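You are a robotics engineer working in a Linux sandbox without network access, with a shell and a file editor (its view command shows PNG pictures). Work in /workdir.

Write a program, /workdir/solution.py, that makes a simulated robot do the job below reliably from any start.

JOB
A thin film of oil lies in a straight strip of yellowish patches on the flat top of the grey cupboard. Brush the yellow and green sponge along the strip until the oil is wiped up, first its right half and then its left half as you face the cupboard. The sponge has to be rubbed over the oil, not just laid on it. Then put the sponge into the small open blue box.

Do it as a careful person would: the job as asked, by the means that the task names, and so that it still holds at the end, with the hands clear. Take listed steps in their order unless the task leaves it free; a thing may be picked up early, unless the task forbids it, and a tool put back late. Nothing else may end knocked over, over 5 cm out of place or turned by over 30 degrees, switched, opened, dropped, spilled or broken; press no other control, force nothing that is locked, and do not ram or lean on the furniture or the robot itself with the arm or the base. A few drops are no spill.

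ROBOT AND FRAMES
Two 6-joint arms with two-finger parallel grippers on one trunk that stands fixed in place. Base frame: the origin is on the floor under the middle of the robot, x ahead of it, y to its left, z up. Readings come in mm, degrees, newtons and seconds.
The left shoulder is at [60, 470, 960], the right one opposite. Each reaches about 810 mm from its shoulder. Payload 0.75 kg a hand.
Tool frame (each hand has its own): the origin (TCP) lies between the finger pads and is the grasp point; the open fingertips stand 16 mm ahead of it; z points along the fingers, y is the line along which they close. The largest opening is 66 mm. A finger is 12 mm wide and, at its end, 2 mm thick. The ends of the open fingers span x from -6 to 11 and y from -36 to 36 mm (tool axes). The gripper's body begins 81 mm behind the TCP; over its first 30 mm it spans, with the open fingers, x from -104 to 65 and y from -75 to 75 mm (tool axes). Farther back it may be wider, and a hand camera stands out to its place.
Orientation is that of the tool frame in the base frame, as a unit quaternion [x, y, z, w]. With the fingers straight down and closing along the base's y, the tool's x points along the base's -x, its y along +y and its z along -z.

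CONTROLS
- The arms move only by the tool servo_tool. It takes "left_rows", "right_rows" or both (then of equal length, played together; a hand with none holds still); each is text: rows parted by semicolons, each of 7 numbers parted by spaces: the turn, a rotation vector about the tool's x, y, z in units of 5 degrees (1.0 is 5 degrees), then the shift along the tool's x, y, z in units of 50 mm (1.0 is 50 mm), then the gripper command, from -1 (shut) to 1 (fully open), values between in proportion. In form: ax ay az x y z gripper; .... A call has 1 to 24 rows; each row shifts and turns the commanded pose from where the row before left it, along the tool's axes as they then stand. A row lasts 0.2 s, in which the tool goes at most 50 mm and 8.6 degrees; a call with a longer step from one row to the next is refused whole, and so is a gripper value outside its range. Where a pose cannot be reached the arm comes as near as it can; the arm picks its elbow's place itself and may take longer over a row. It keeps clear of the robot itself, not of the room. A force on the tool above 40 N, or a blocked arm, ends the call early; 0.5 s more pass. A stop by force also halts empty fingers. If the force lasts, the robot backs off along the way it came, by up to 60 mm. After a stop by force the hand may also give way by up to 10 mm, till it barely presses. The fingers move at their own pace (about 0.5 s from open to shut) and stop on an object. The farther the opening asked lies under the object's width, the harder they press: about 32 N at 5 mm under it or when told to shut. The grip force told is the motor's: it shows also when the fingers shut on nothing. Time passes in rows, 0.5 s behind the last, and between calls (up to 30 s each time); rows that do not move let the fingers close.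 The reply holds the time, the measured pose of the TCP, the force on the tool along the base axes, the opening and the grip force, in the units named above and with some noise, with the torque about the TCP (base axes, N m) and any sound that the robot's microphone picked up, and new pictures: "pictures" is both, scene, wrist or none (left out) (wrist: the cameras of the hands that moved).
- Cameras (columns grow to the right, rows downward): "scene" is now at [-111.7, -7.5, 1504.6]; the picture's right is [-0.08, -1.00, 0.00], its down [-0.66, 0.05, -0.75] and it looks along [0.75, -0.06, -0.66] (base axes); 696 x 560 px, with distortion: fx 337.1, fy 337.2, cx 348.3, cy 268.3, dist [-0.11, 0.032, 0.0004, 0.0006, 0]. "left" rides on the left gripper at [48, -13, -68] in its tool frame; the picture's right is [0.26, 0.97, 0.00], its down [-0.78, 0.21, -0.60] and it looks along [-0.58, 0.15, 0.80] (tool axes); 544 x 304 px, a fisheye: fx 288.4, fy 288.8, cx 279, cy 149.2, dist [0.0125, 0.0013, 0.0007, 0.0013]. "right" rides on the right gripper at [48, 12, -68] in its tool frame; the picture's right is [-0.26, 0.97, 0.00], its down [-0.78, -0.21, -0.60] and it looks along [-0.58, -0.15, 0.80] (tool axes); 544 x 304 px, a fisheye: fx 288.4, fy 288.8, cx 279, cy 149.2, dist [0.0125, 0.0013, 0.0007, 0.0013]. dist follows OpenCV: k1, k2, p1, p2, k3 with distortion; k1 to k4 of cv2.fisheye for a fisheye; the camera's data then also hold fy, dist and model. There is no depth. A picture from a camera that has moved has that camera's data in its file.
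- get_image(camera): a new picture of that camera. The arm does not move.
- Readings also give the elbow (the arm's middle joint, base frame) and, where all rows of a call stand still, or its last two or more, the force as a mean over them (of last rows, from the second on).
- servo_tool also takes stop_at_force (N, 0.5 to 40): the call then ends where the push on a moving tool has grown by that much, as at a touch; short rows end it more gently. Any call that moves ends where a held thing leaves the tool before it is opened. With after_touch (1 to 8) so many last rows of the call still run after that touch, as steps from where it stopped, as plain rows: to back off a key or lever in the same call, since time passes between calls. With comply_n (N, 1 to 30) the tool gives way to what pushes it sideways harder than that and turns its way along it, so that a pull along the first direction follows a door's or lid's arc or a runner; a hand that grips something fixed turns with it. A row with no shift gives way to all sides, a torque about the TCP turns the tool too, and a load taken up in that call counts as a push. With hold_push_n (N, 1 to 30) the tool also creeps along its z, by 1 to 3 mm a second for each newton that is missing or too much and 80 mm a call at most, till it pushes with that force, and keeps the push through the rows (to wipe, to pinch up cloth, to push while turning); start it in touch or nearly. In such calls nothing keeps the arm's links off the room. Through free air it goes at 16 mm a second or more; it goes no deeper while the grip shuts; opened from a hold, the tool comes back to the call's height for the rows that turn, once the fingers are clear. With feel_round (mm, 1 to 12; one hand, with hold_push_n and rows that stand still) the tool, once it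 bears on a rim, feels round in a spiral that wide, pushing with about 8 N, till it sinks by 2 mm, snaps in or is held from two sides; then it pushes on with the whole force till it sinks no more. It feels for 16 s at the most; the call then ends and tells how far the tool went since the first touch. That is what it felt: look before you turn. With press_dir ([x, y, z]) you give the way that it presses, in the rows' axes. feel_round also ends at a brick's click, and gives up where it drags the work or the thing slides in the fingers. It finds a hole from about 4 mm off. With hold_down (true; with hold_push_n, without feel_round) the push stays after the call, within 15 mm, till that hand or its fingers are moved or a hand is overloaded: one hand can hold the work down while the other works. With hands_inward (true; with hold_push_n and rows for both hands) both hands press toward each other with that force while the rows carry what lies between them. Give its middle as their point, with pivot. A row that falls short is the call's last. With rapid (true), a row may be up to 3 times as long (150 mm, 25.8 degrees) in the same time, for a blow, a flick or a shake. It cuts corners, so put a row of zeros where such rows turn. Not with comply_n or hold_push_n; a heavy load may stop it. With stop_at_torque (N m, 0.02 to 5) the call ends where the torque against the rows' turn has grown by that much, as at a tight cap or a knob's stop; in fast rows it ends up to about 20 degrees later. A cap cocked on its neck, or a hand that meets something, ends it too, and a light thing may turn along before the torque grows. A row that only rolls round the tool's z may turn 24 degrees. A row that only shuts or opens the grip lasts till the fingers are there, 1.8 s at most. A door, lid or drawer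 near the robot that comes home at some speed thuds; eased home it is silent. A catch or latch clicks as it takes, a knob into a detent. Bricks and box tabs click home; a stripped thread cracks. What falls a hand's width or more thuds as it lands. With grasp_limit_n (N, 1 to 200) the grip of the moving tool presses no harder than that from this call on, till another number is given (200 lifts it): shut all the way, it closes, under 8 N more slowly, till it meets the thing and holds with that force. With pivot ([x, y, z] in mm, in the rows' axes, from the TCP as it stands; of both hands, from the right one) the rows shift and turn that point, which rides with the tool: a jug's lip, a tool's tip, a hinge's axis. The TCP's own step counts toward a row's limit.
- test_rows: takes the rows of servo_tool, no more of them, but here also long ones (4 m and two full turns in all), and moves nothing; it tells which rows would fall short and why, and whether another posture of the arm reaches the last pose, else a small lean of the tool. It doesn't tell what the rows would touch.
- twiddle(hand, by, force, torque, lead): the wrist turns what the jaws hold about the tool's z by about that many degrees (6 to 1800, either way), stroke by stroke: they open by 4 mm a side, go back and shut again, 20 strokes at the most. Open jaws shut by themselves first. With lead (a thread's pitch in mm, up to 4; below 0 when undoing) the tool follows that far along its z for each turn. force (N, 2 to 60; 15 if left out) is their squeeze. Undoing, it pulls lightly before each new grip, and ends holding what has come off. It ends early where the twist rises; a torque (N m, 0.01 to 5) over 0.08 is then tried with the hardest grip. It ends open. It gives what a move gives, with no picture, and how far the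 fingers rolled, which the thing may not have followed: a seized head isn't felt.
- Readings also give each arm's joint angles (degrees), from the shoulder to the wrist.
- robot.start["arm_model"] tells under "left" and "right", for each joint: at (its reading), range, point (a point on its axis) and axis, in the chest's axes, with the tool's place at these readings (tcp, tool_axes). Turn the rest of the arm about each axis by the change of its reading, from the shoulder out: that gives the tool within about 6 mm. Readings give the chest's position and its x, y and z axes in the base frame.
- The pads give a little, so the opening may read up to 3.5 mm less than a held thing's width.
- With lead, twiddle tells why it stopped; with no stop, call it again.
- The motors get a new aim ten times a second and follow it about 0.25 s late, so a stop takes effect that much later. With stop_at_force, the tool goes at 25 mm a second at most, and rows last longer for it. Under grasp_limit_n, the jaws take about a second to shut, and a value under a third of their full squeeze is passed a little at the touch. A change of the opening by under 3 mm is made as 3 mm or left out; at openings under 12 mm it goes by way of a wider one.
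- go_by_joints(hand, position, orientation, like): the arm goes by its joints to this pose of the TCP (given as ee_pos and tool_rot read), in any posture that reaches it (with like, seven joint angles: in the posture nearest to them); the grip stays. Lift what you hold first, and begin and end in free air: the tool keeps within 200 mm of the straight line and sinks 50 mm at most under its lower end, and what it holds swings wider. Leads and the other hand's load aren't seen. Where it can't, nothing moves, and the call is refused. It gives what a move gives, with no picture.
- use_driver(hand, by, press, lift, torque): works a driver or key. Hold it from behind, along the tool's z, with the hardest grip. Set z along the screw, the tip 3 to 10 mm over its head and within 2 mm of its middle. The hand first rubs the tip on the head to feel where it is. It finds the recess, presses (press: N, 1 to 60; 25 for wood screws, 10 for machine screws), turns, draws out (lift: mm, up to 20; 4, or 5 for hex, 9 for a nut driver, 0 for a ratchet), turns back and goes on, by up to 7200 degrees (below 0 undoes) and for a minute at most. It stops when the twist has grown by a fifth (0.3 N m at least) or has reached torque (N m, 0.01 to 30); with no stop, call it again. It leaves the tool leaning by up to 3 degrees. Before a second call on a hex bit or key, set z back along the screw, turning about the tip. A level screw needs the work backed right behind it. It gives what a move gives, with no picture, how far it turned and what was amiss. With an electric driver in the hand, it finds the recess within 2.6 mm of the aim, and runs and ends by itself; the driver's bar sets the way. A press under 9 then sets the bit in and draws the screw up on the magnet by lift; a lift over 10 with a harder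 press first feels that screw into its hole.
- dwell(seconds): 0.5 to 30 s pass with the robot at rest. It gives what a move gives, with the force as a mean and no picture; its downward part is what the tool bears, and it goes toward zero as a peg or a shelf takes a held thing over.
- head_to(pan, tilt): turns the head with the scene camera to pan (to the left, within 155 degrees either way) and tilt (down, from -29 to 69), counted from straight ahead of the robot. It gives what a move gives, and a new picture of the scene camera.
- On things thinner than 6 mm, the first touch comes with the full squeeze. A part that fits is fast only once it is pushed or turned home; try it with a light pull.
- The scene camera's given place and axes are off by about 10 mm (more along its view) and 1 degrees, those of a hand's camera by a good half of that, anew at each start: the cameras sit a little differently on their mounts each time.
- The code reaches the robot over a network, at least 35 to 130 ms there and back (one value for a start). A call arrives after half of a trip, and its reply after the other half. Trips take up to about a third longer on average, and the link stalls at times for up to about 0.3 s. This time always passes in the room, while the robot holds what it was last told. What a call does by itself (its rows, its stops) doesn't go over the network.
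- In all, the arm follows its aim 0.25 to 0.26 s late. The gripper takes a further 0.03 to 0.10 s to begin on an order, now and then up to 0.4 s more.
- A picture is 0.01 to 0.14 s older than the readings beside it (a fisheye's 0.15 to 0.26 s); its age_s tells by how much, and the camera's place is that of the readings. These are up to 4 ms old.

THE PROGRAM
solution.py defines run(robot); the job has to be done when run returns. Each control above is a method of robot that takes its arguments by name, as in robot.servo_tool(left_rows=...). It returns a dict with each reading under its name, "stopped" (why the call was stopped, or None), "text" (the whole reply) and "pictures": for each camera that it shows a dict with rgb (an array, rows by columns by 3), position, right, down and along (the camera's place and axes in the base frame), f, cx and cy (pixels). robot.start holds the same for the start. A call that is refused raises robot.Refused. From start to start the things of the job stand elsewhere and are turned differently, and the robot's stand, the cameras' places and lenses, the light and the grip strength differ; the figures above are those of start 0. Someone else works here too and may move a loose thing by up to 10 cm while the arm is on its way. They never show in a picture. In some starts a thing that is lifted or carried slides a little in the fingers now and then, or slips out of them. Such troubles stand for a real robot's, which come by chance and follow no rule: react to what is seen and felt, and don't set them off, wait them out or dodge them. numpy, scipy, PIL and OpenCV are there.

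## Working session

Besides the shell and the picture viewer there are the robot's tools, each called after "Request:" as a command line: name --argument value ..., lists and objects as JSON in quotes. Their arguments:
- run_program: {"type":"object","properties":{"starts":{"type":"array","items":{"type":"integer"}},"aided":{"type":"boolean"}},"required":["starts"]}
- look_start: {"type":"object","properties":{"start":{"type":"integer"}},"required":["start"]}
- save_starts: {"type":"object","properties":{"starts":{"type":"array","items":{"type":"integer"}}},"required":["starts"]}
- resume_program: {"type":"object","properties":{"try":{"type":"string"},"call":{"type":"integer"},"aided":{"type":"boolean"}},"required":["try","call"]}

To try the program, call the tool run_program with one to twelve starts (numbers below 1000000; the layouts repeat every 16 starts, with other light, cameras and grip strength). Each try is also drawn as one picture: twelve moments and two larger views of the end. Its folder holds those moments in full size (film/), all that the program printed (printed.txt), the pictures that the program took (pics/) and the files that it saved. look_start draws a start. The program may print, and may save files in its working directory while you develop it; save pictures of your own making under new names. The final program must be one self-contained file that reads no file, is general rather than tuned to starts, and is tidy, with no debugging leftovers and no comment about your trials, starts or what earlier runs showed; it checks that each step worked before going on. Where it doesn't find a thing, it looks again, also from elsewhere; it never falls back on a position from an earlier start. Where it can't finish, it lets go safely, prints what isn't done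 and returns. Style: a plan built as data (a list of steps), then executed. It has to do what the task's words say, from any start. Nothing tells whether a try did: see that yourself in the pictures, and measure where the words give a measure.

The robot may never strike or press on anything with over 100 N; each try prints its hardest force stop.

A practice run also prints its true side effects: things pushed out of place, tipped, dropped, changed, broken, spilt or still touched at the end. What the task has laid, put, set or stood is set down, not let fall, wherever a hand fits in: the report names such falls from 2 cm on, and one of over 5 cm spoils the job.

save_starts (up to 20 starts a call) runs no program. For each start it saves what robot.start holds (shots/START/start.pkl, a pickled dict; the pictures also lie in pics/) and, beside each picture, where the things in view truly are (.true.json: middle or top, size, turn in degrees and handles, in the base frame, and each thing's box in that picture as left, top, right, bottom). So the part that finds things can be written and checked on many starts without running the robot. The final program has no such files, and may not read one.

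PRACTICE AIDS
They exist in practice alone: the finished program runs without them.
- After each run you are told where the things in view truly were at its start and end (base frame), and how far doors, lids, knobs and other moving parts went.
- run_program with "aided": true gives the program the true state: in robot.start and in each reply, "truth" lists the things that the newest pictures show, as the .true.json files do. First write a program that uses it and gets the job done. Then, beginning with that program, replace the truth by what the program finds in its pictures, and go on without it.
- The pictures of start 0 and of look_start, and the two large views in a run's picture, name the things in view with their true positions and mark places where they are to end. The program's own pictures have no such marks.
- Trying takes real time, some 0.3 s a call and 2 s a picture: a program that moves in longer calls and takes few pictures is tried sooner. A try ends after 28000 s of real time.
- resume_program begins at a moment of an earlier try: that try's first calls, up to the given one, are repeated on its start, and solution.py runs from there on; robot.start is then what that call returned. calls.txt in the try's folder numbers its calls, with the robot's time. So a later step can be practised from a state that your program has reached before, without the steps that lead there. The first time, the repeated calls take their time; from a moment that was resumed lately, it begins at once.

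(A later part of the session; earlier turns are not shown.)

View /workdir/dev/m0.png

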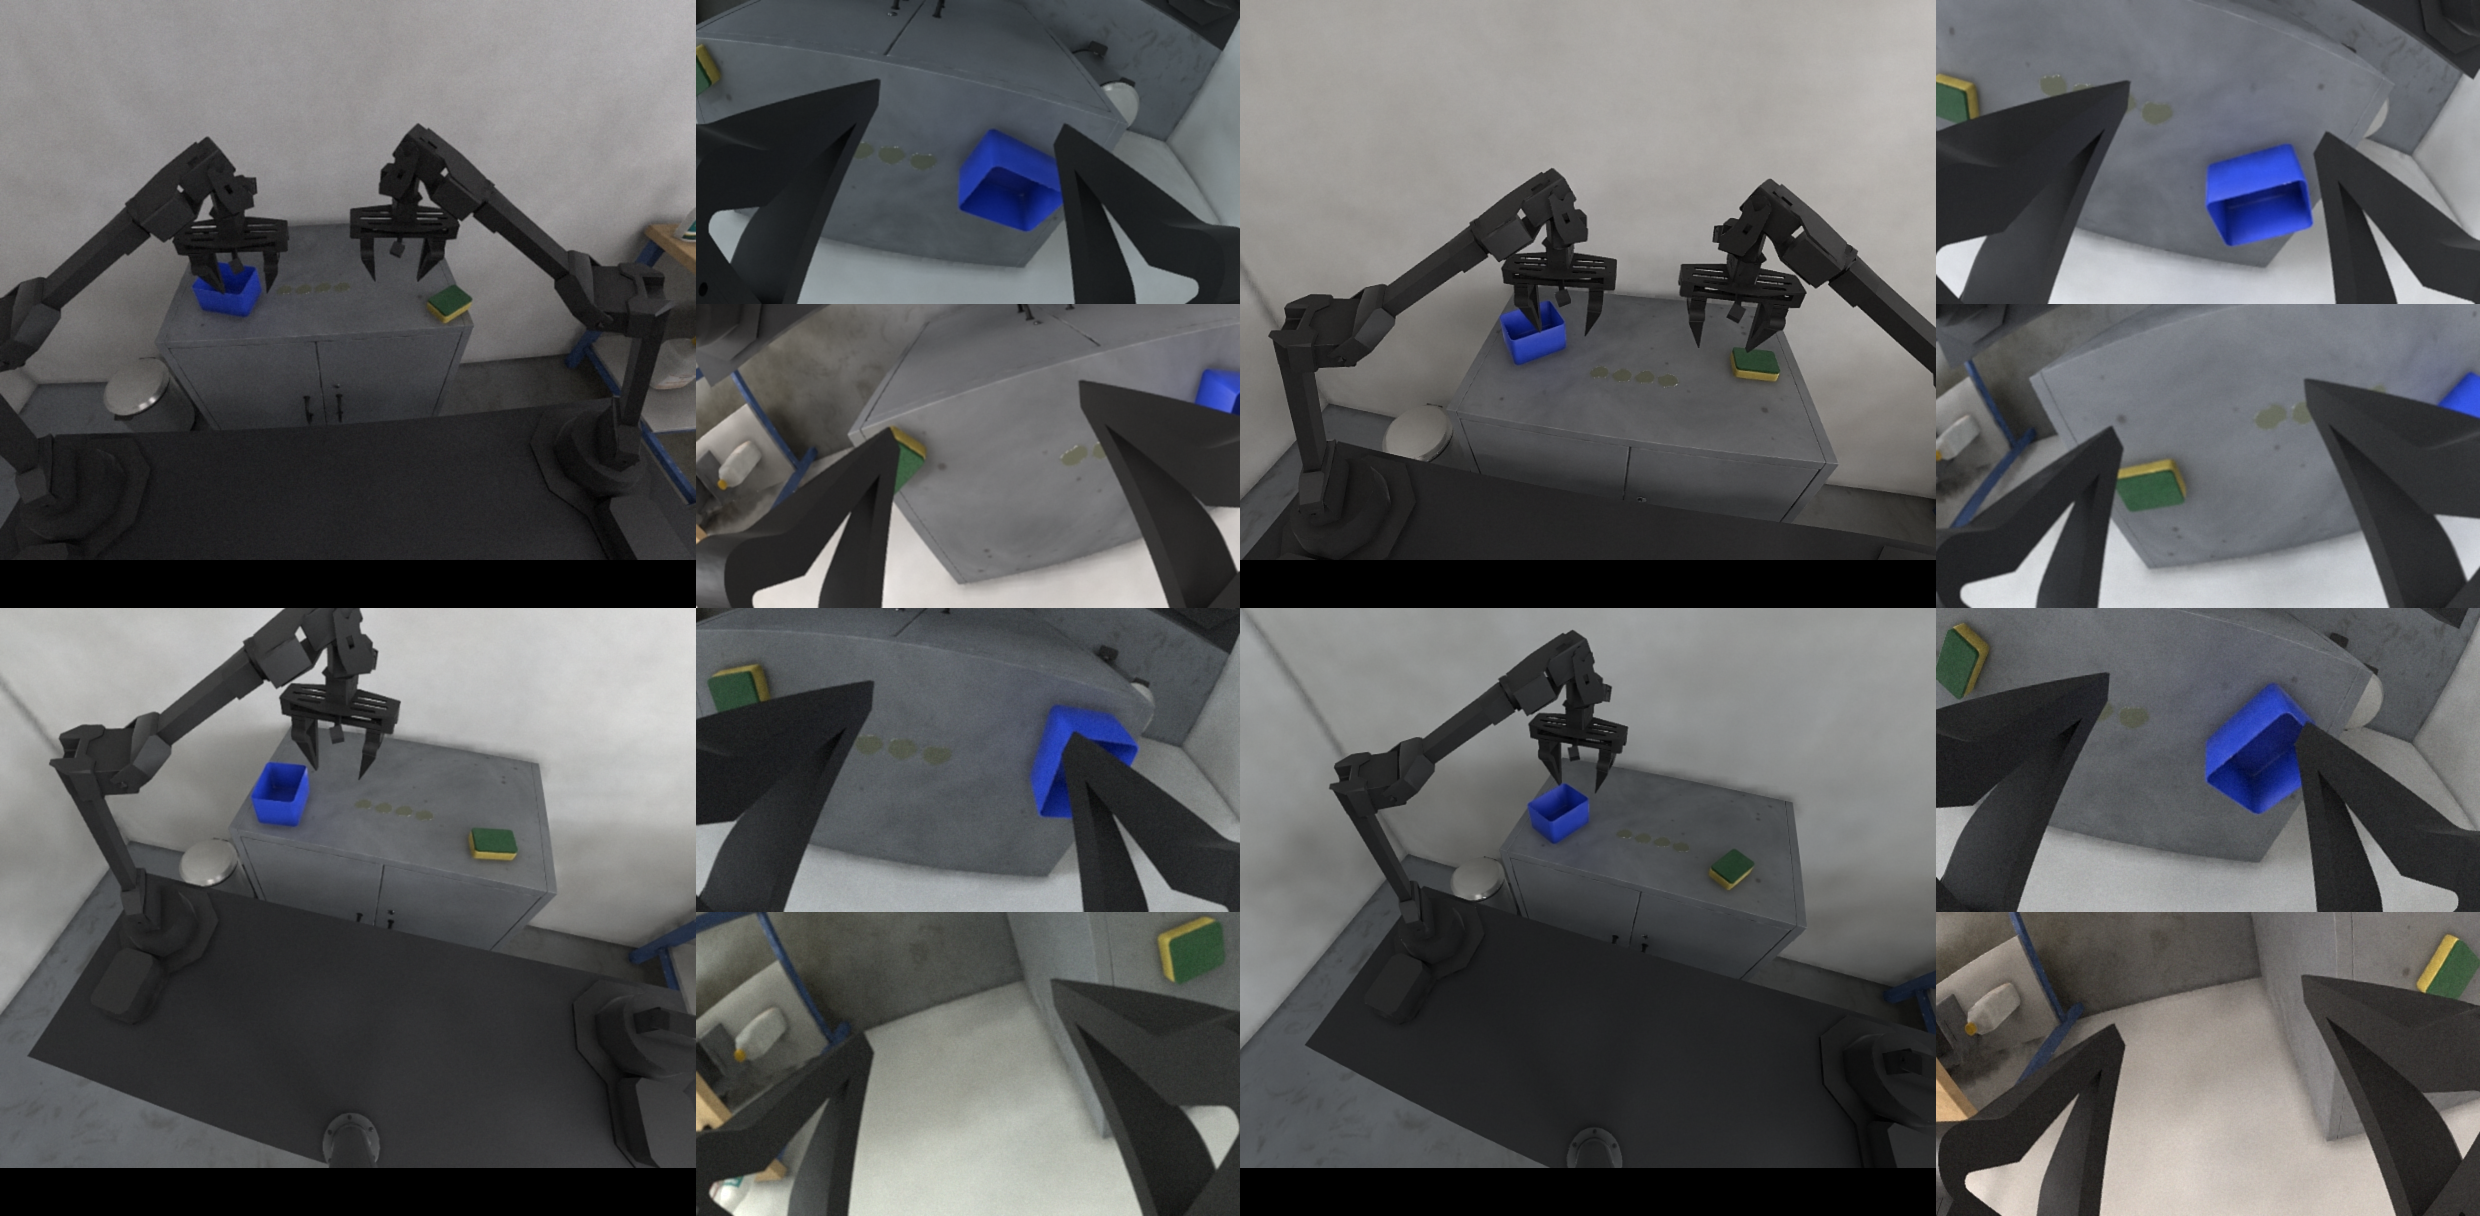

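View /workdir/dev/m1.png

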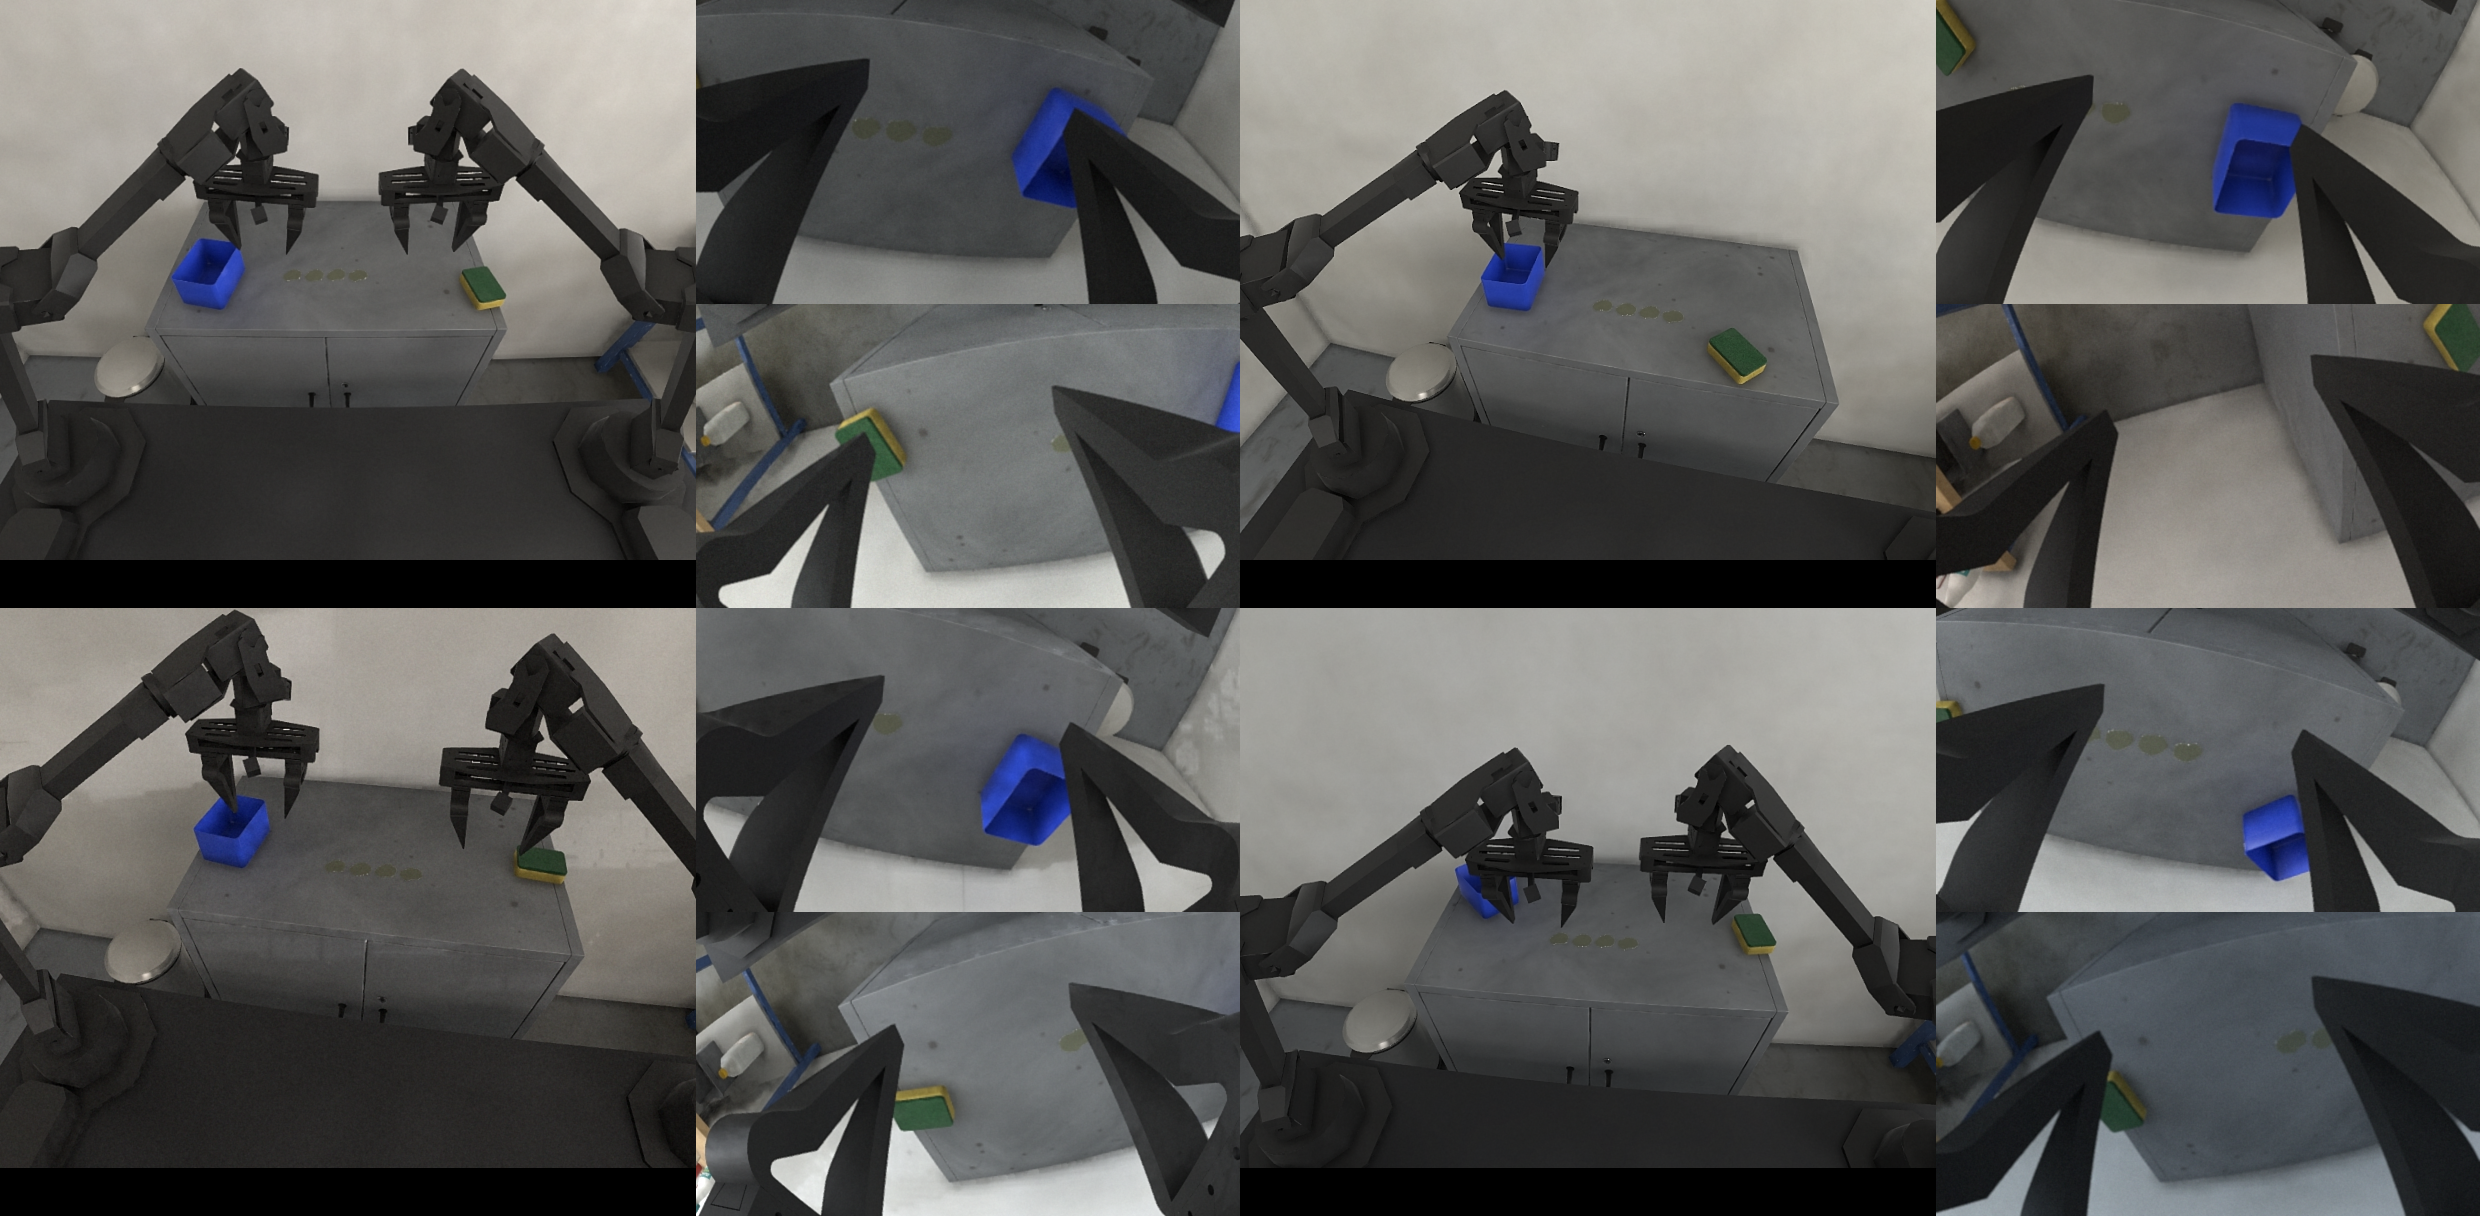

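View /workdir/dev/m2.png

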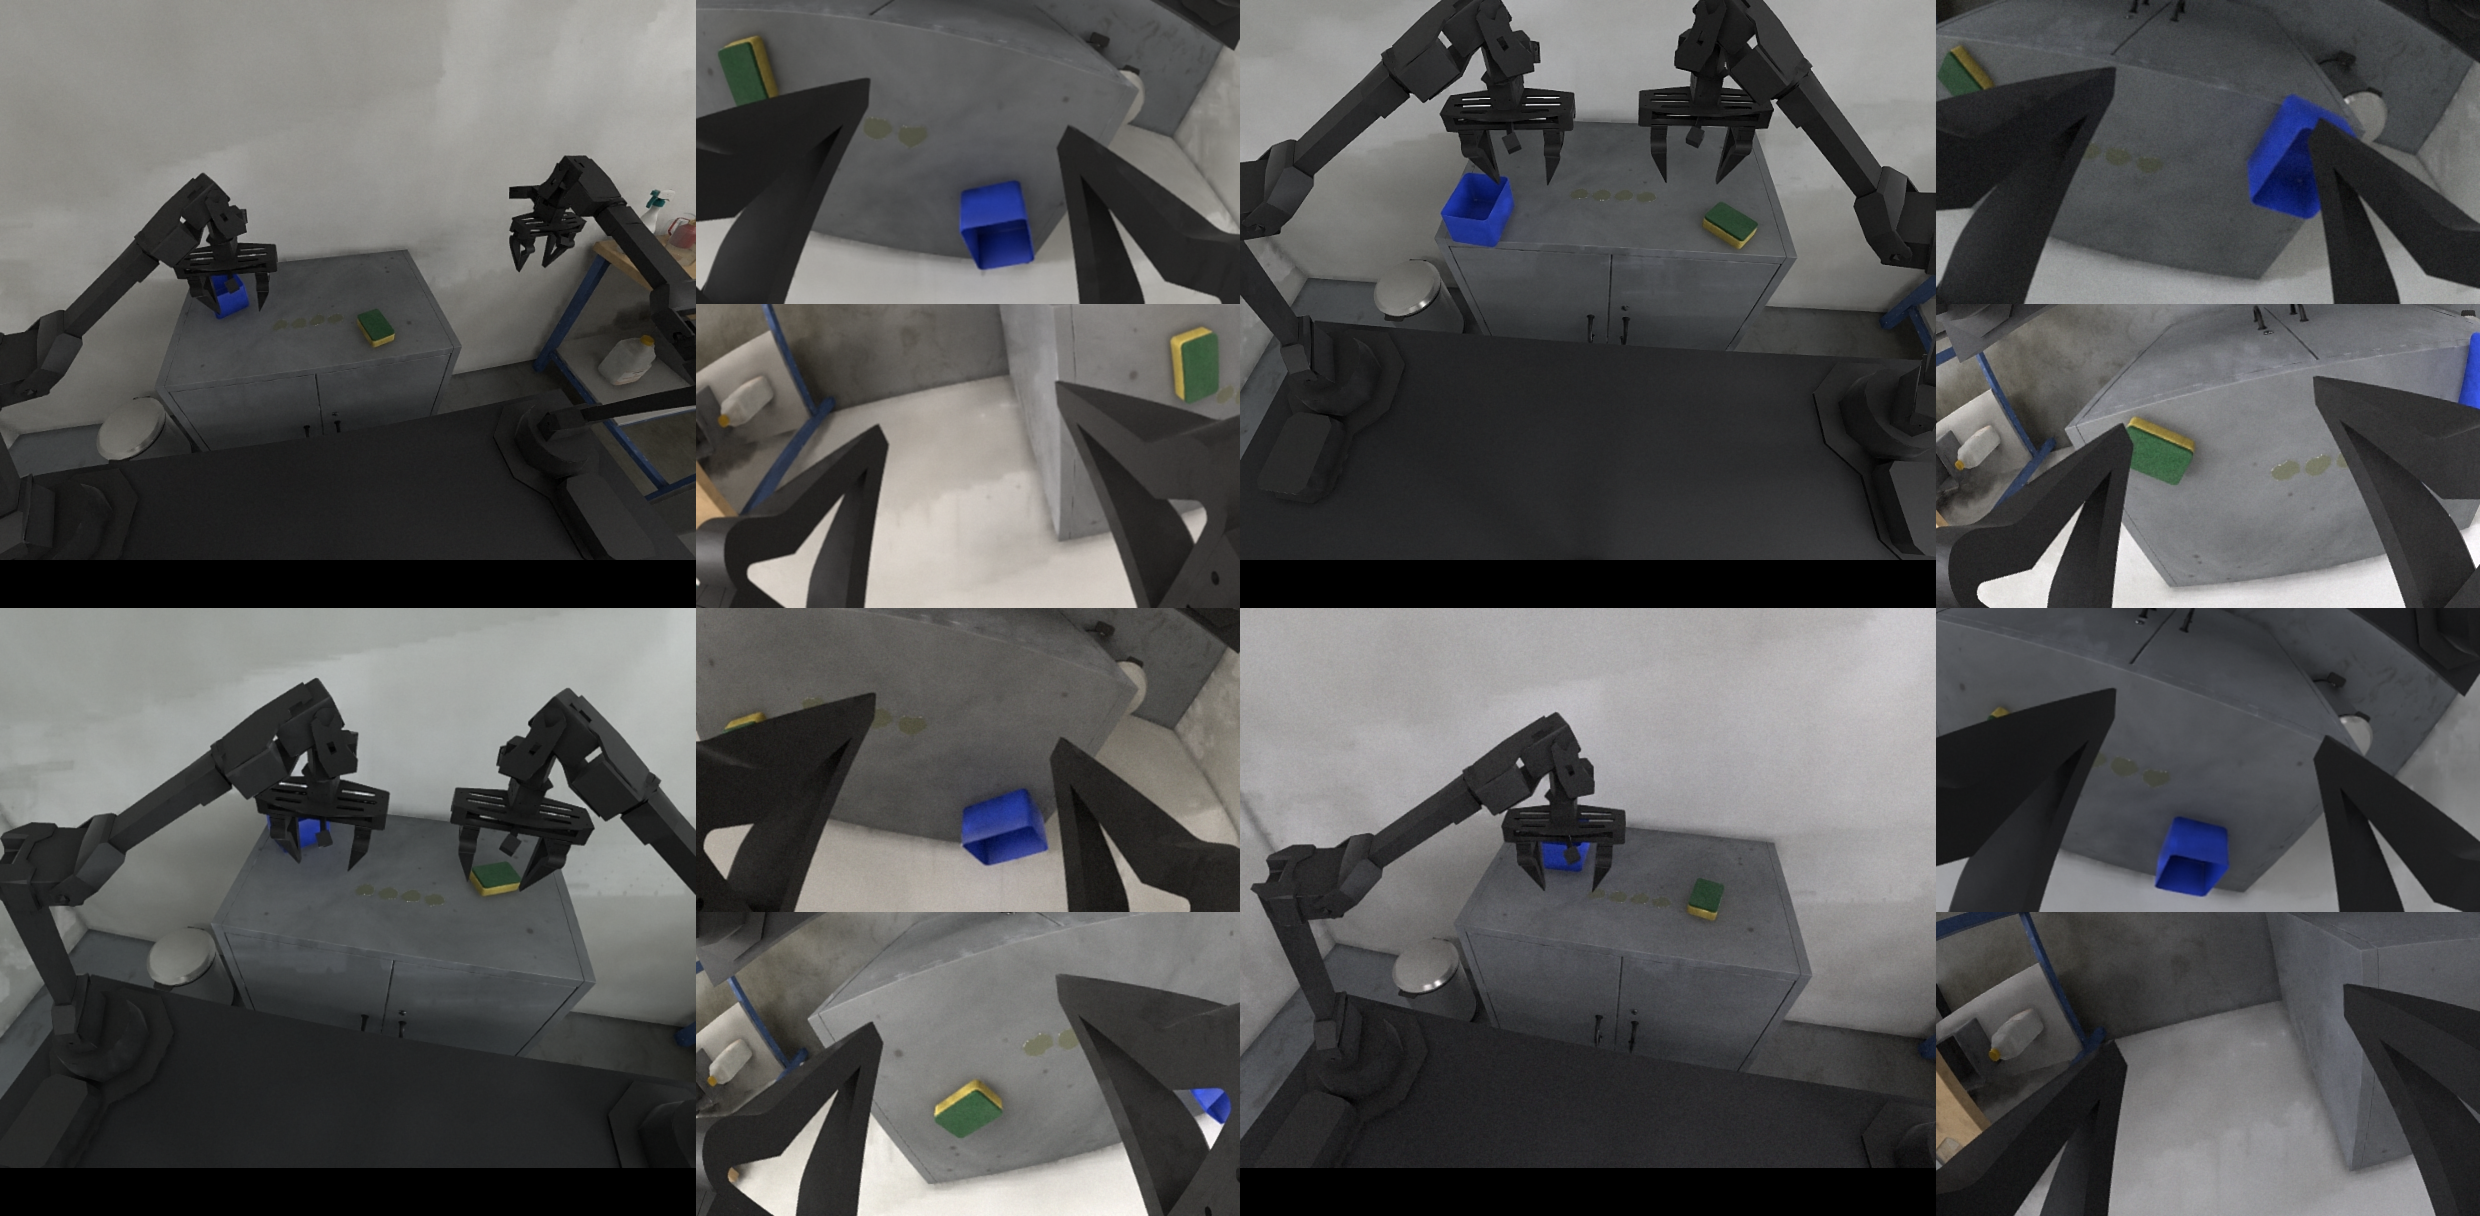

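View /workdir/dev/m3.png

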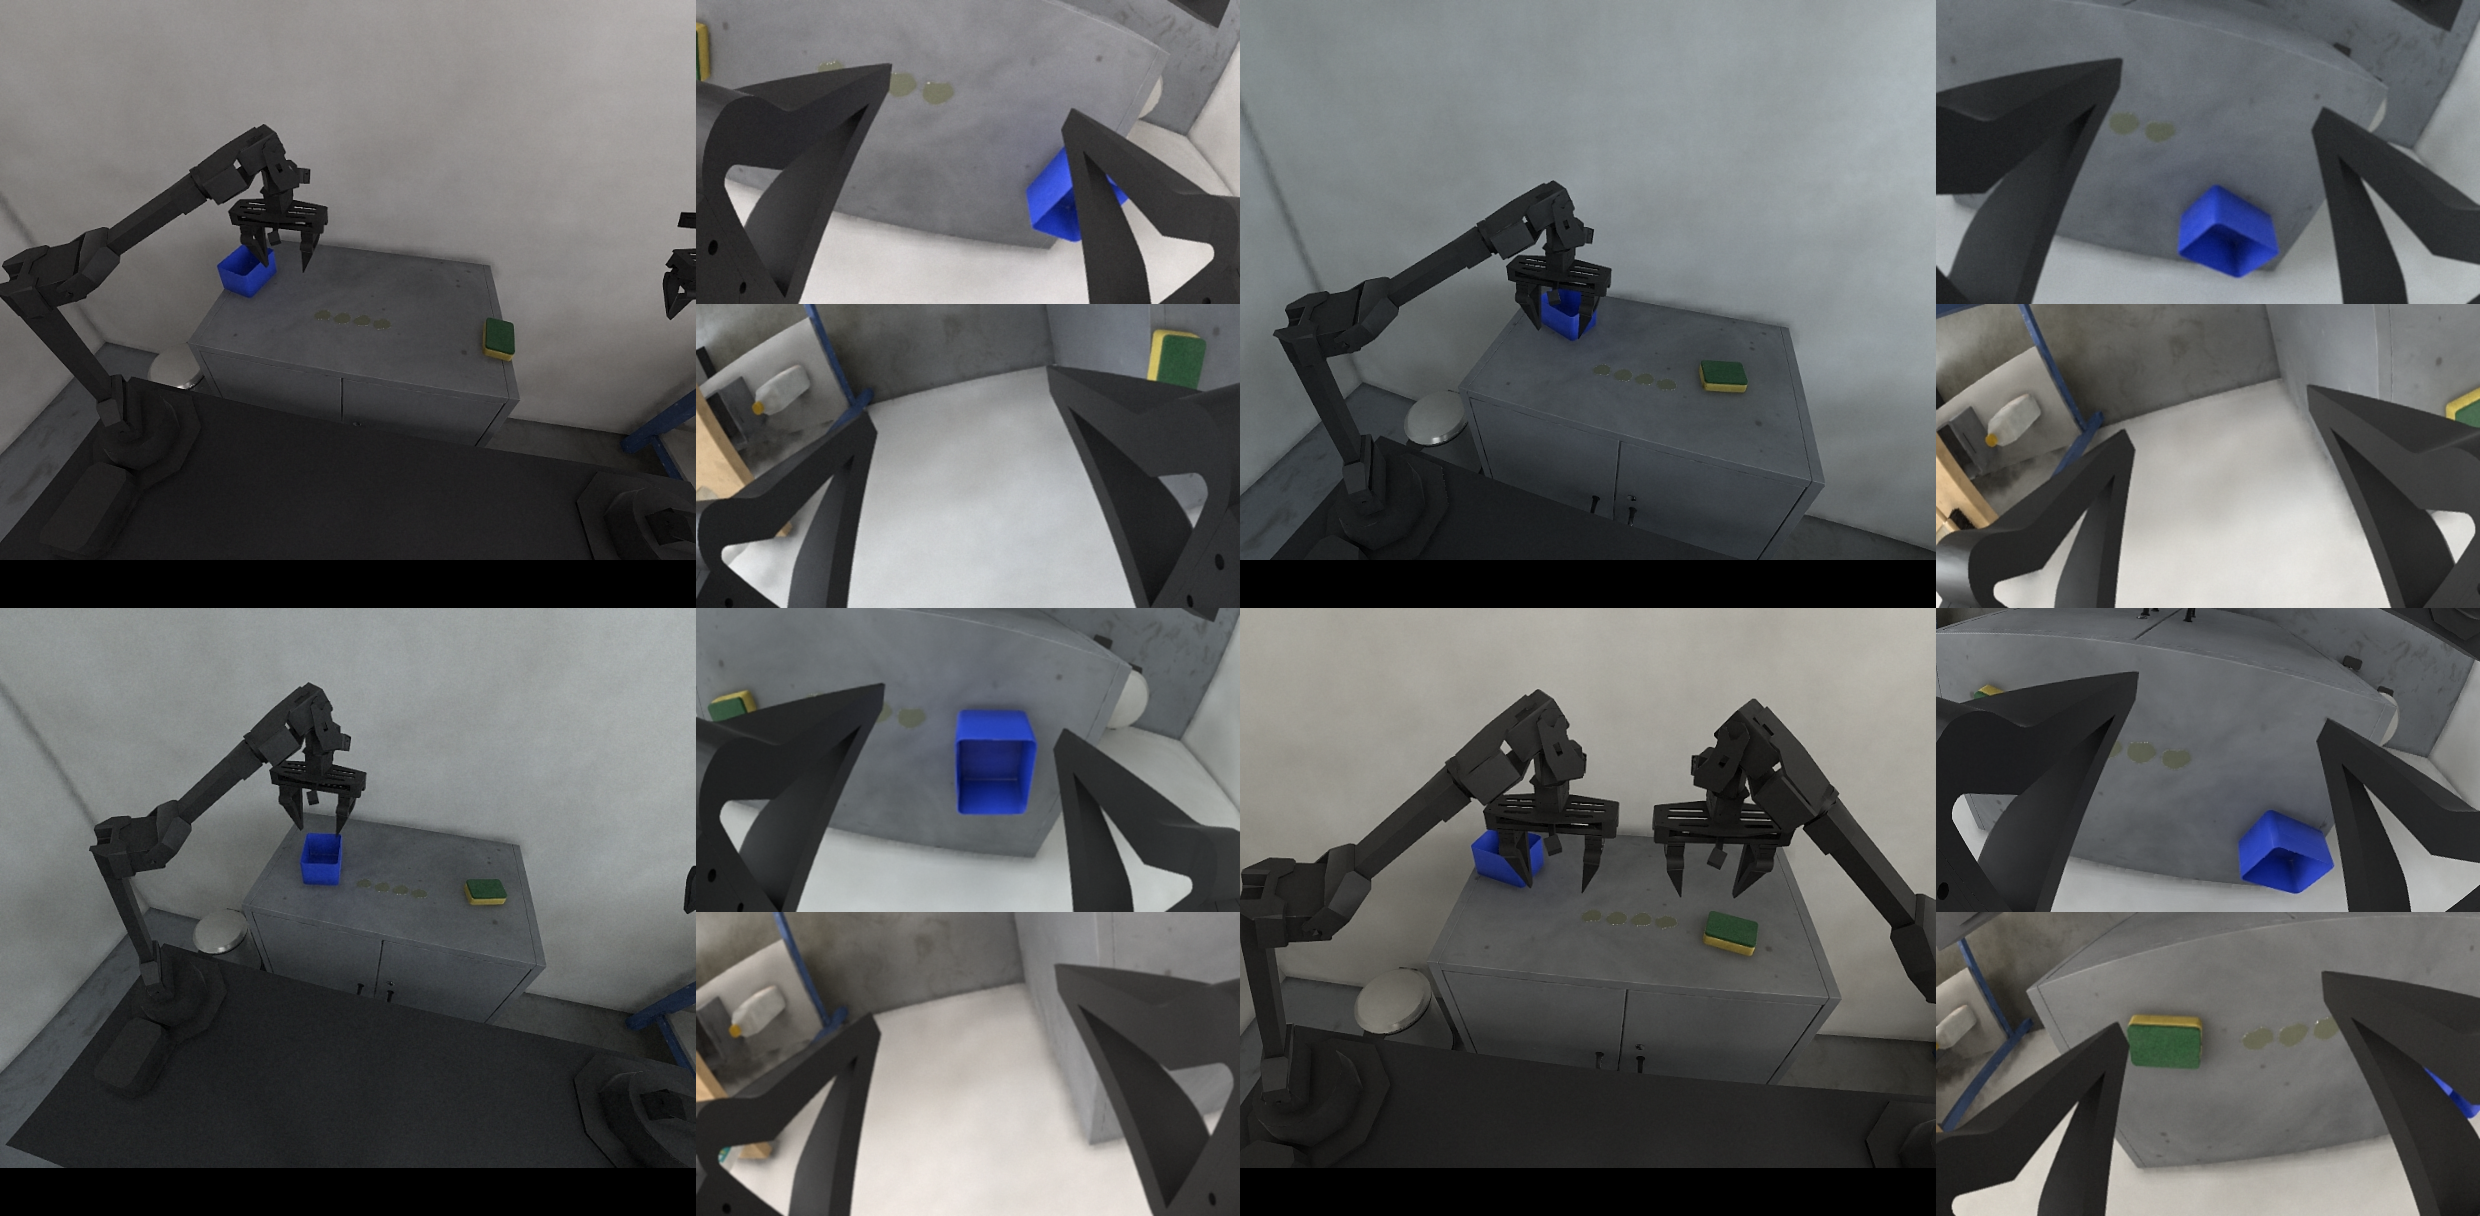

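```bash
cd /workdir; cat > dev/cam.py <<'E'
import numpy as np, cv2
def K(p): return np.array([[p['f'],0,p['cx']],[0,p.get('fy',p['f']),p['cy']],[0,0,1.]])
def Rc(p): return np.array([p['right'],p['down'],p['along']],float).T
def rays(p,uv):
    uv=np.asarray(uv,float).reshape(-1,1,2)
    if p['model']=='fisheye': n=cv2.fisheye.undistortPoints(uv,K(p),np.array(p['dist'],float))
    else: n=cv2.undistortPointsIter(uv,K(p),np.array(p['dist'],float),None,None,(3,30,1e-8))
    n=np.c_[n.reshape(-1,2),np.ones(len(uv))]
    return n@Rc(p).T
def onz(p,uv,z):
    d=rays(p,uv); o=np.array(p['position'],float)
    return o+d*((z-o[2])/d[:,2])[:,None]
def proj(p,X):
    X=(np.asarray(X,float).reshape(-1,3)-p['position'])@Rc(p)
    if p['model']=='fisheye': u,_=cv2.fisheye.projectPoints(X.reshape(-1,1,3),np.zeros(3),np.zeros(3),K(p),np.array(p['dist'],float))
    else: u,_=cv2.projectPoints(X,np.zeros(3),np.zeros(3),K(p),np.array(p['dist'],float))
    return u.reshape(-1,2)
def top(p,z,x0=250,x1=750,y0=-400,y1=500,s=2):
    xs=np.arange(x1,x0,-s); ys=np.arange(y1,y0,-s)
    X,Y=np.meshgrid(xs,ys,indexing='ij')
    u=proj(p,np.c_[X.ravel(),Y.ravel(),np.full(X.size,z)]).reshape(*X.shape,2).astype(np.float32)
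    return cv2.remap(p['rgb'],u[...,0],u[...,1],cv2.INTER_LINEAR),X,Y
E
cat > dev/t1.py <<'E'
import pickle,json,numpy as np,sys
sys.path.insert(0,'dev')
from cam import *
from PIL import Image
ims=[]
for i in range(16):
    s=pickle.load(open(f'shots/{i}/start.pkl','rb')); p=s['pictures']['scene']
    t=json.load(open(f'shots/{i}/pics/000_scene.true.json'))['things']
    im,X,Y=top(p,900)
    f=cv2.GaussianBlur(im.astype(np.float32),(0,0),1.5)+5
    yel=np.log((f[...,0]+f[...,1])/2/f[...,2]); yel-=np.median(yel[60:180,120:330])
    m=((yel>0.12)&(yel<0.6)).astype(np.uint8)
    n,l,st,c=cv2.connectedComponentsWithStats(m)
    pts=[(round(X[l==k].mean()),round(Y[l==k].mean()),int(st[k,4]*4),round(float(yel[l==k].max()),2)) for k in range(1,n) if 80<st[k,4]<1500 and -100<Y[l==k].mean()<250 and 330<X[l==k].mean()<620]
    g=p['rgb'].astype(float)+5; gm=((g[...,1]/g[...,0]>1.3)&(g[...,1]/g[...,2]>1.25)&(g[...,1]>30)).astype(np.uint8)
    n,l,st,c=cv2.connectedComponentsWithStats(gm); k=1+np.argmax(st[1:,4])
    print(i,p['f'],s['pictures']['left']['f'],s['pictures']['right']['f'],sorted(pts,key=lambda a:a[1]),'sponge err',(onz(p,c[k],930)[0]-t[0]['centre'])[:2].round())
    ims.append(np.clip(im*1.5,0,255).astype(np.uint8))
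Image.fromarray(np.vstack([np.hstack(ims[i*4:i*4+4]) for i in range(4)])).save('dev/tops.png')
E
python3 dev/t1.py; pip list 2>/dev/null | head -50
```

```text
0 337.1 288.4 288.4 [(507, -39, 752, 0.17), (509, 10, 780, 0.19), (507, 58, 732, 0.19), (509, 107, 516, 0.18)] sponge err [ -6. -11.]
1 347.0 288.4 288.4 [(422, -67, 880, 0.19), (423, -16, 880, 0.19), (420, 35, 872, 0.18), (420, 86, 704, 0.18)] sponge err [13. -1.]
2 331.9 288.4 288.4 [(450, -9, 708, 0.17), (451, 40, 720, 0.17), (448, 90, 716, 0.17), (447, 140, 580, 0.17)] sponge err [-8. 11.]
3 317.3 288.4 288.4 [(456, -20, 728, 0.18), (457, 28, 748, 0.18), (454, 77, 724, 0.17), (454, 126, 568, 0.17)] sponge err [-5.  4.]
4 357.8 288.4 288.4 [(445, -18, 784, 0.19), (446, 32, 796, 0.18), (443, 82, 784, 0.18), (445, 132, 644, 0.17)] sponge err [-18.   4.]
5 392.5 288.4 288.4 [(484, -31, 872, 0.18), (486, 19, 884, 0.18), (484, 70, 896, 0.19), (484, 120, 768, 0.19)] sponge err [ 19. -11.]
6 416.5 288.4 288.4 [(478, -22, 876, 0.18), (479, 28, 868, 0.18), (476, 79, 896, 0.18), (477, 131, 776, 0.18)] sponge err [ 15. -10.]
7 378.0 288.4 288.4 [(464, -13, 820, 0.18), (465, 36, 820, 0.18), (462, 86, 856, 0.18), (462, 137, 720, 0.19)] sponge err [5. 8.]
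8 307.7 288.4 288.4 [(458, -76, 704, 0.18), (461, -29, 764, 0.18), (457, 19, 756, 0.18), (459, 69, 632, 0.18)] sponge err [-2. -1.]
9 379.8 288.4 288.4 [(518, -87, 804, 0.18), (520, -37, 828, 0.18), (518, 13, 808, 0.18), (519, 63, 688, 0.17)] sponge err [  3. -15.]
10 370.1 288.4 288.4 [(429, -71, 800, 0.18), (432, -21, 808, 0.18), (430, 29, 812, 0.17), (431, 80, 680, 0.17)] sponge err [-35.   1.]
11 376.5 288.4 288.4 [(504, -25, 732, 0.18), (506, 24, 768, 0.18), (502, 72, 744, 0.17), (503, 123, 572, 0.16)] sponge err [-10.  -1.]
12 321.1 288.4 288.4 [(426, 42, 808, 0.18), (428, 92, 848, 0.19), (425, 143, 872, 0.18), (427, 195, 784, 0.18)] sponge err [12. 11.]
13 355.6 288.4 288.4 [(465, 46, 776, 0.19), (465, 95, 808, 0.19), (462, 145, 760, 0.17), (462, 196, 644, 0.18)] sponge err [ 3. 17.]
14 306.8 288.4 288.4 [(455, -13, 764, 0.18), (456, 36, 780, 0.19), (453, 86, 740, 0.18), (454, 136, 488, 0.16)] sponge err [-7. 10.]
15 405.0 288.4 288.4 [(469, -66, 896, 0.19), (470, -16, 892, 0.19), (466, 35, 916, 0.19), (466, 86, 804, 0.19)] sponge err [9. 1.]
```

View /workdir/dev/tops.png

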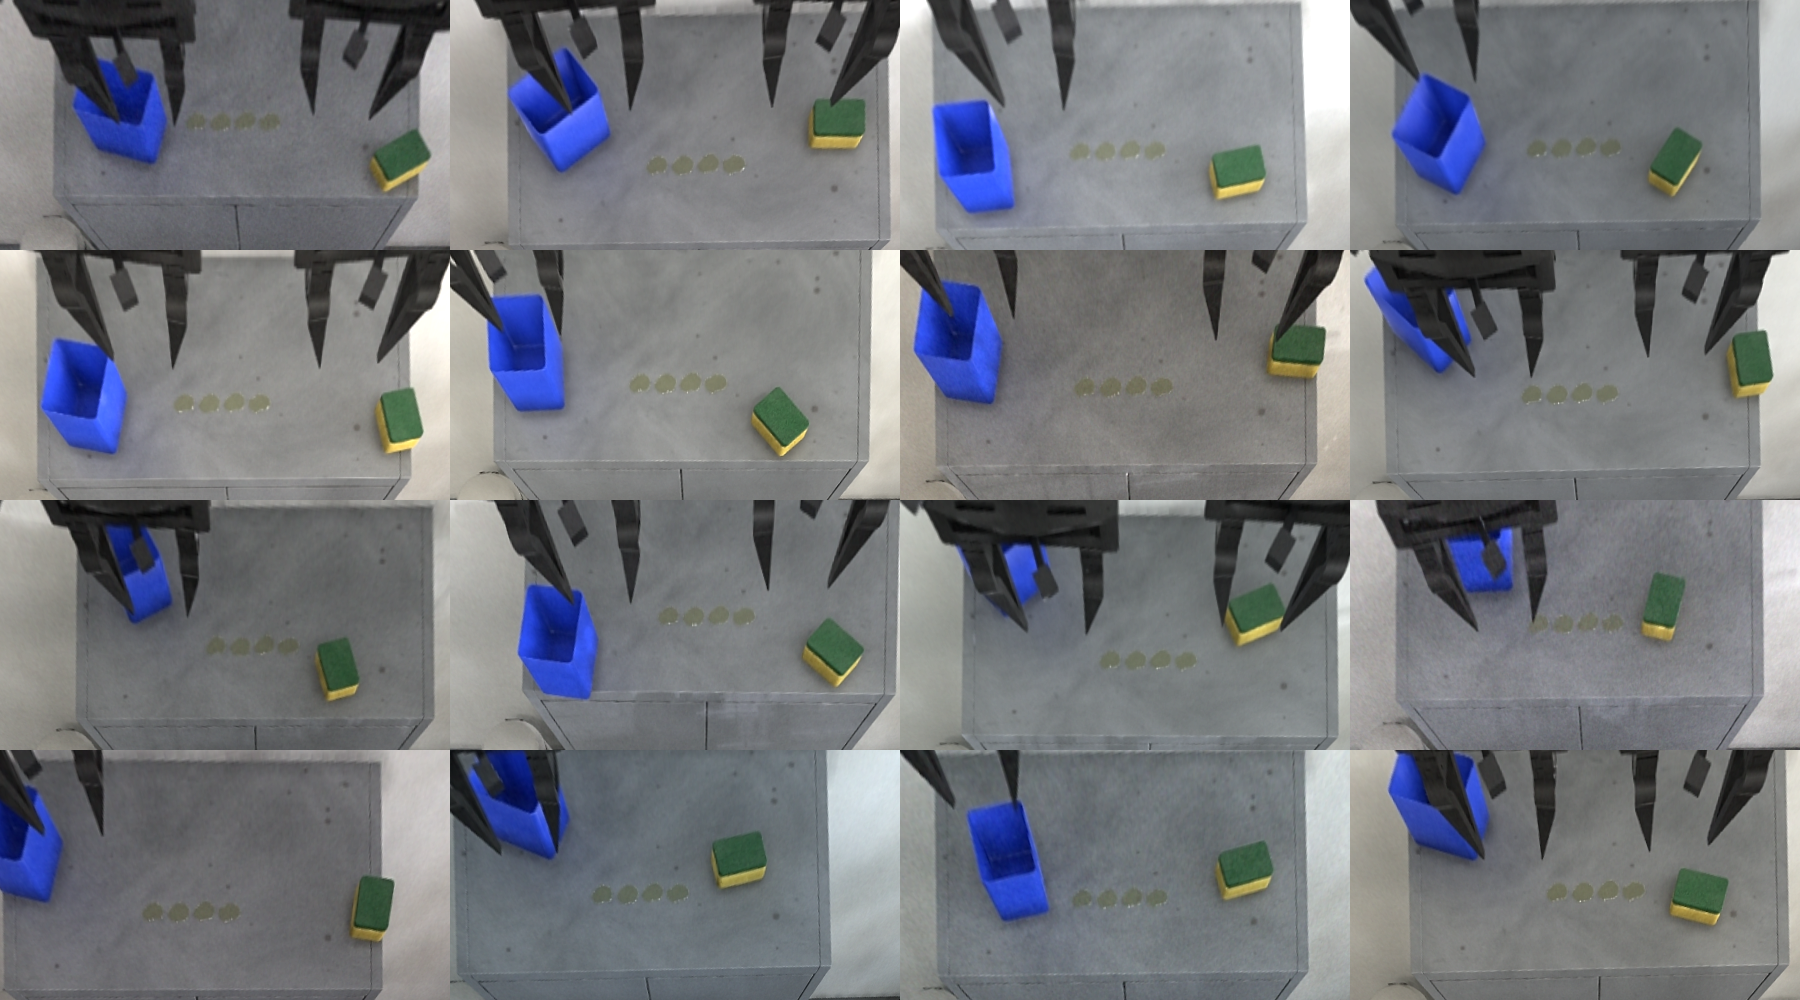

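```bash
cd /workdir; cat > dev/lib0.py <<'E'
import numpy as np, cv2, pickle, time
from scipy.spatial.transform import Rotation as Rot
np.set_printoptions(precision=1,suppress=True,linewidth=200)
def rz(a): return Rot.from_euler('z',a,degrees=True).as_matrix()
def ry(a): return Rot.from_euler('y',a,degrees=True).as_matrix()
def rx(a): return Rot.from_euler('x',a,degrees=True).as_matrix()
def orient(head,tilt,flip=False):
    return rz(head)@ry(180-tilt)@rz(180 if flip else 0)
L1,L2,L3,OFF=305.9,300.0,199.7,11.3
def fk(side,q):
    s=1 if side=='right' else -1
    S=np.array([60,-470*s,960.])
    R=rz(s*q[0]); e=S+R@ry(q[1]+OFF)@[0,0,L1]
    R=R@ry(q[1]+q[2]); w=e+R@[0,0,L2]
    R=R@rz(s*q[3])@ry(q[4])@rz(s*q[5])
    return w+R@[0,0,L3],R
def ik(side,p,R):
    s=1 if side=='right' else -1
    w=np.asarray(p,float)-R[:,2]*L3-[60,-470*s,960.]
    d=np.linalg.norm(w)
    if d>L1+L2: return None
    a=np.degrees(np.arctan2(w[1],w[0]))
    bend=np.degrees(np.arccos((d*d-L1*L1-L2*L2)/(2*L1*L2)))
    up=np.degrees(np.arccos(w[2]/d)-np.arccos((d*d+L1*L1-L2*L2)/(2*L1*d)))
    M=(rz(a)@ry(up+bend)).T@R
    e=Rot.from_matrix(M).as_euler('ZYZ',degrees=True)
    return np.array([s*a,up-OFF,bend+OFF,s*e[0],e[1],s*e[2]])
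class Log:
    def __init__(s,robot):
        s.r=robot; s.log=[('start',{},robot.start)]; s.start=robot.start; s.Refused=robot.Refused; s.last=robot.start
    def __getattr__(s,n):
        def f(**k):
            t=time.time(); o=getattr(s.r,n)(**k); s.log.append((n,k,o))
            if 'left_ee_pos' in o or 'right_ee_pos' in o: s.last={**s.last,**o}
            return o
        return f
    def save(s): pickle.dump(s.log,open('log.pkl','wb'))
class Arm:
    def __init__(s,r,side):
        s.r=r; s.side=side; s.p,s.R=s.meas(); s.g=1.0
    def meas(s): return np.array(s.r.last[s.side+'_ee_pos'],float),Rot.from_quat(s.r.last[s.side+'_tool_rot']).as_matrix()
    def q(s): return np.delete(np.array(s.r.last[s.side+'_joint angles']),2)
    def play(s,poses,g=None,pic='none',tag='',**k):
        if g is not None: s.g=g
        for i in range(0,len(poses),24):
            rows=[]
            for p,R in poses[i:i+24]:
                v=np.r_[Rot.from_matrix(s.R.T@R).as_rotvec(degrees=True)/5,s.R.T@(p-s.p)/50,s.g]
                rows.append(' '.join('%.5f'%x for x in v)); s.p,s.R=np.array(p,float),R
            o=s.r.servo_tool(**{s.side+'_rows':';'.join(rows)},pictures=pic if i+24>=len(poses) else 'none',**k)
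            if o['stopped']: break
        p,R=s.meas()
        print(len(s.r.log)-1,tag,s.side,'t',o['time'],'cmd',s.p,'d',p-s.p,'dR',Rot.from_matrix(R@s.R.T).as_rotvec(degrees=True),'F',o[s.side+'_contact_force'],'w',o[s.side+'_width'],o[s.side+'_grasp_force'],'q',s.q(),o['stopped'])
        if 'truth' in o and pic!='none': print('    ',[t for t in o['truth'] if t['name']=='sponge'] if isinstance(o['truth'],list) else o['truth'])
        return o
    def line(s,p,R=None,step=30,astep=7,hold=0,**k):
        R=s.R if R is None else R; p=np.array(p,float)
        rv=Rot.from_matrix(s.R.T@R).as_rotvec()
        n=int(max(1,np.ceil(np.linalg.norm(p-s.p)/step),np.ceil(np.degrees(np.linalg.norm(rv))/astep)))
        return s.play([(s.p+(p-s.p)*i/n,s.R@Rot.from_rotvec(rv*i/n).as_matrix()) for i in range(1,n+1)]+[(p,R)]*hold,**k)
    def joint(s,p,R,**k):
        q0=ik(s.side,s.p,s.R); q1=ik(s.side,p,R)
        for n in range(1,200):
            P=[fk(s.side,q0+(q1-q0)*i/n) for i in range(n+1)]
            if all(np.linalg.norm(a[0]-b[0])<40 and np.degrees(Rot.from_matrix(a[1].T@b[1]).magnitude())<8.3 for a,b in zip(P,P[1:])): break
        return s.play(P[1:],**k)
    def still(s,n=1,**k): return s.play([(s.p,s.R)]*n,**k)
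def run(robot):
    r=Log(robot)
    try: exp(r)
    finally: r.save()
E
cat > dev/e1.py <<'E'
def exp(r):
    print(r.start.get('truth'))
    A=Arm(r,'right'); B=Arm(r,'left')
    print(A.q(),ik('right',A.p,A.R),B.q(),ik('left',B.p,B.R))
    print(A.still(2)['text']); A.still(2); A.still(2)
    A.still(4,g=0,pic='wrist'); A.still(4,g=-1,pic='wrist'); A.still(4,g=1,pic='wrist')
    r.head_to(pan=0,tilt=40)
    B.joint([300,400,1150],orient(0,0),pic='wrist')
    A.joint([200,-20,1200],orient(90,0),pic='scene')
    A.joint([130,-20,1230],orient(0,-35),pic='scene')
    A.joint([130,-20,1230],orient(0,-35)@rz(-90),pic='scene')
    c=np.array([417,-277,916.])
    R=orient(120,20,True)
    A.joint(c+[0,0,180],R,pic='both')
    A.still(2); A.still(2)
    A.line(c+[0,0,120],pic='wrist')
    A.line(c+[0,0,80],pic='wrist')
    A.line(c+[0,0,60],pic='both')
    for d in ([2,0,0],[2,0,0],[2,0,0],[2,0,0],[-2,0,0],[-2,0,0],[-2,0,0],[-2,0,0],[0,2,0],[0,2,0],[0,2,0],[0,2,0],[0,-2,0],[0,-2,0],[0,-2,0],[0,-2,0]):
        A.line(A.p+d,pic='wrist',hold=1)
    A.line(c+[0,0,80],orient(120,0,True),pic='wrist')
    A.line(c+[0,0,80],orient(120,36,True),pic='both')
    A.line(c+[0,0,120],orient(120,0,True),pic='wrist')
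    A.joint(c+[0,0,120],orient(120,0,False),pic='both')
    A.joint(c+[0,0,120],orient(30,0,False),pic='both')
E
cat dev/lib0.py dev/e1.py > solution.py; python3 -c "
exec(open('solution.py').read())
c=np.array([417,-277,916.])
for p,R in [([200,-20,1200],orient(90,0)),([130,-20,1230],orient(0,-35)),([130,-20,1230],orient(0,-35)@rz(-90)),(c+[0,0,180],orient(120,20,True)),(c+[0,0,80],orient(120,36,True))]: print(ik('right',p,R))
"
```

```text
None
None
None
[ 18.9  11.   71.2  20.  101.1  82.2]
[12.4 15.  89.8 34.1 88.  67.2]
```

```bash
cd /workdir; sed -i 's/\[200,-20,1200\],orient(90,0)/[150,-60,1160],orient(90,0)/; s/\[130,-20,1230\],orient(0,-35)/[90,-90,1200],orient(0,-35)/' dev/e1.py; cat dev/lib0.py dev/e1.py > solution.py; python3 -c "
exec(open('solution.py').read())
for p,R in [([150,-60,1160],orient(90,0)),([90,-90,1200],orient(0,-35)),([90,-90,1200],orient(0,-35)@rz(-90))]: print(ik('right',p,R))
"
```

```text
[ 77.6  18.3  45.2   0.  116.5 -12.4]
[ 69.2  15.1  49.3  39.5 122.5  89. ]
[ 69.2  15.1  49.3  39.5 122.5  -1. ]
```

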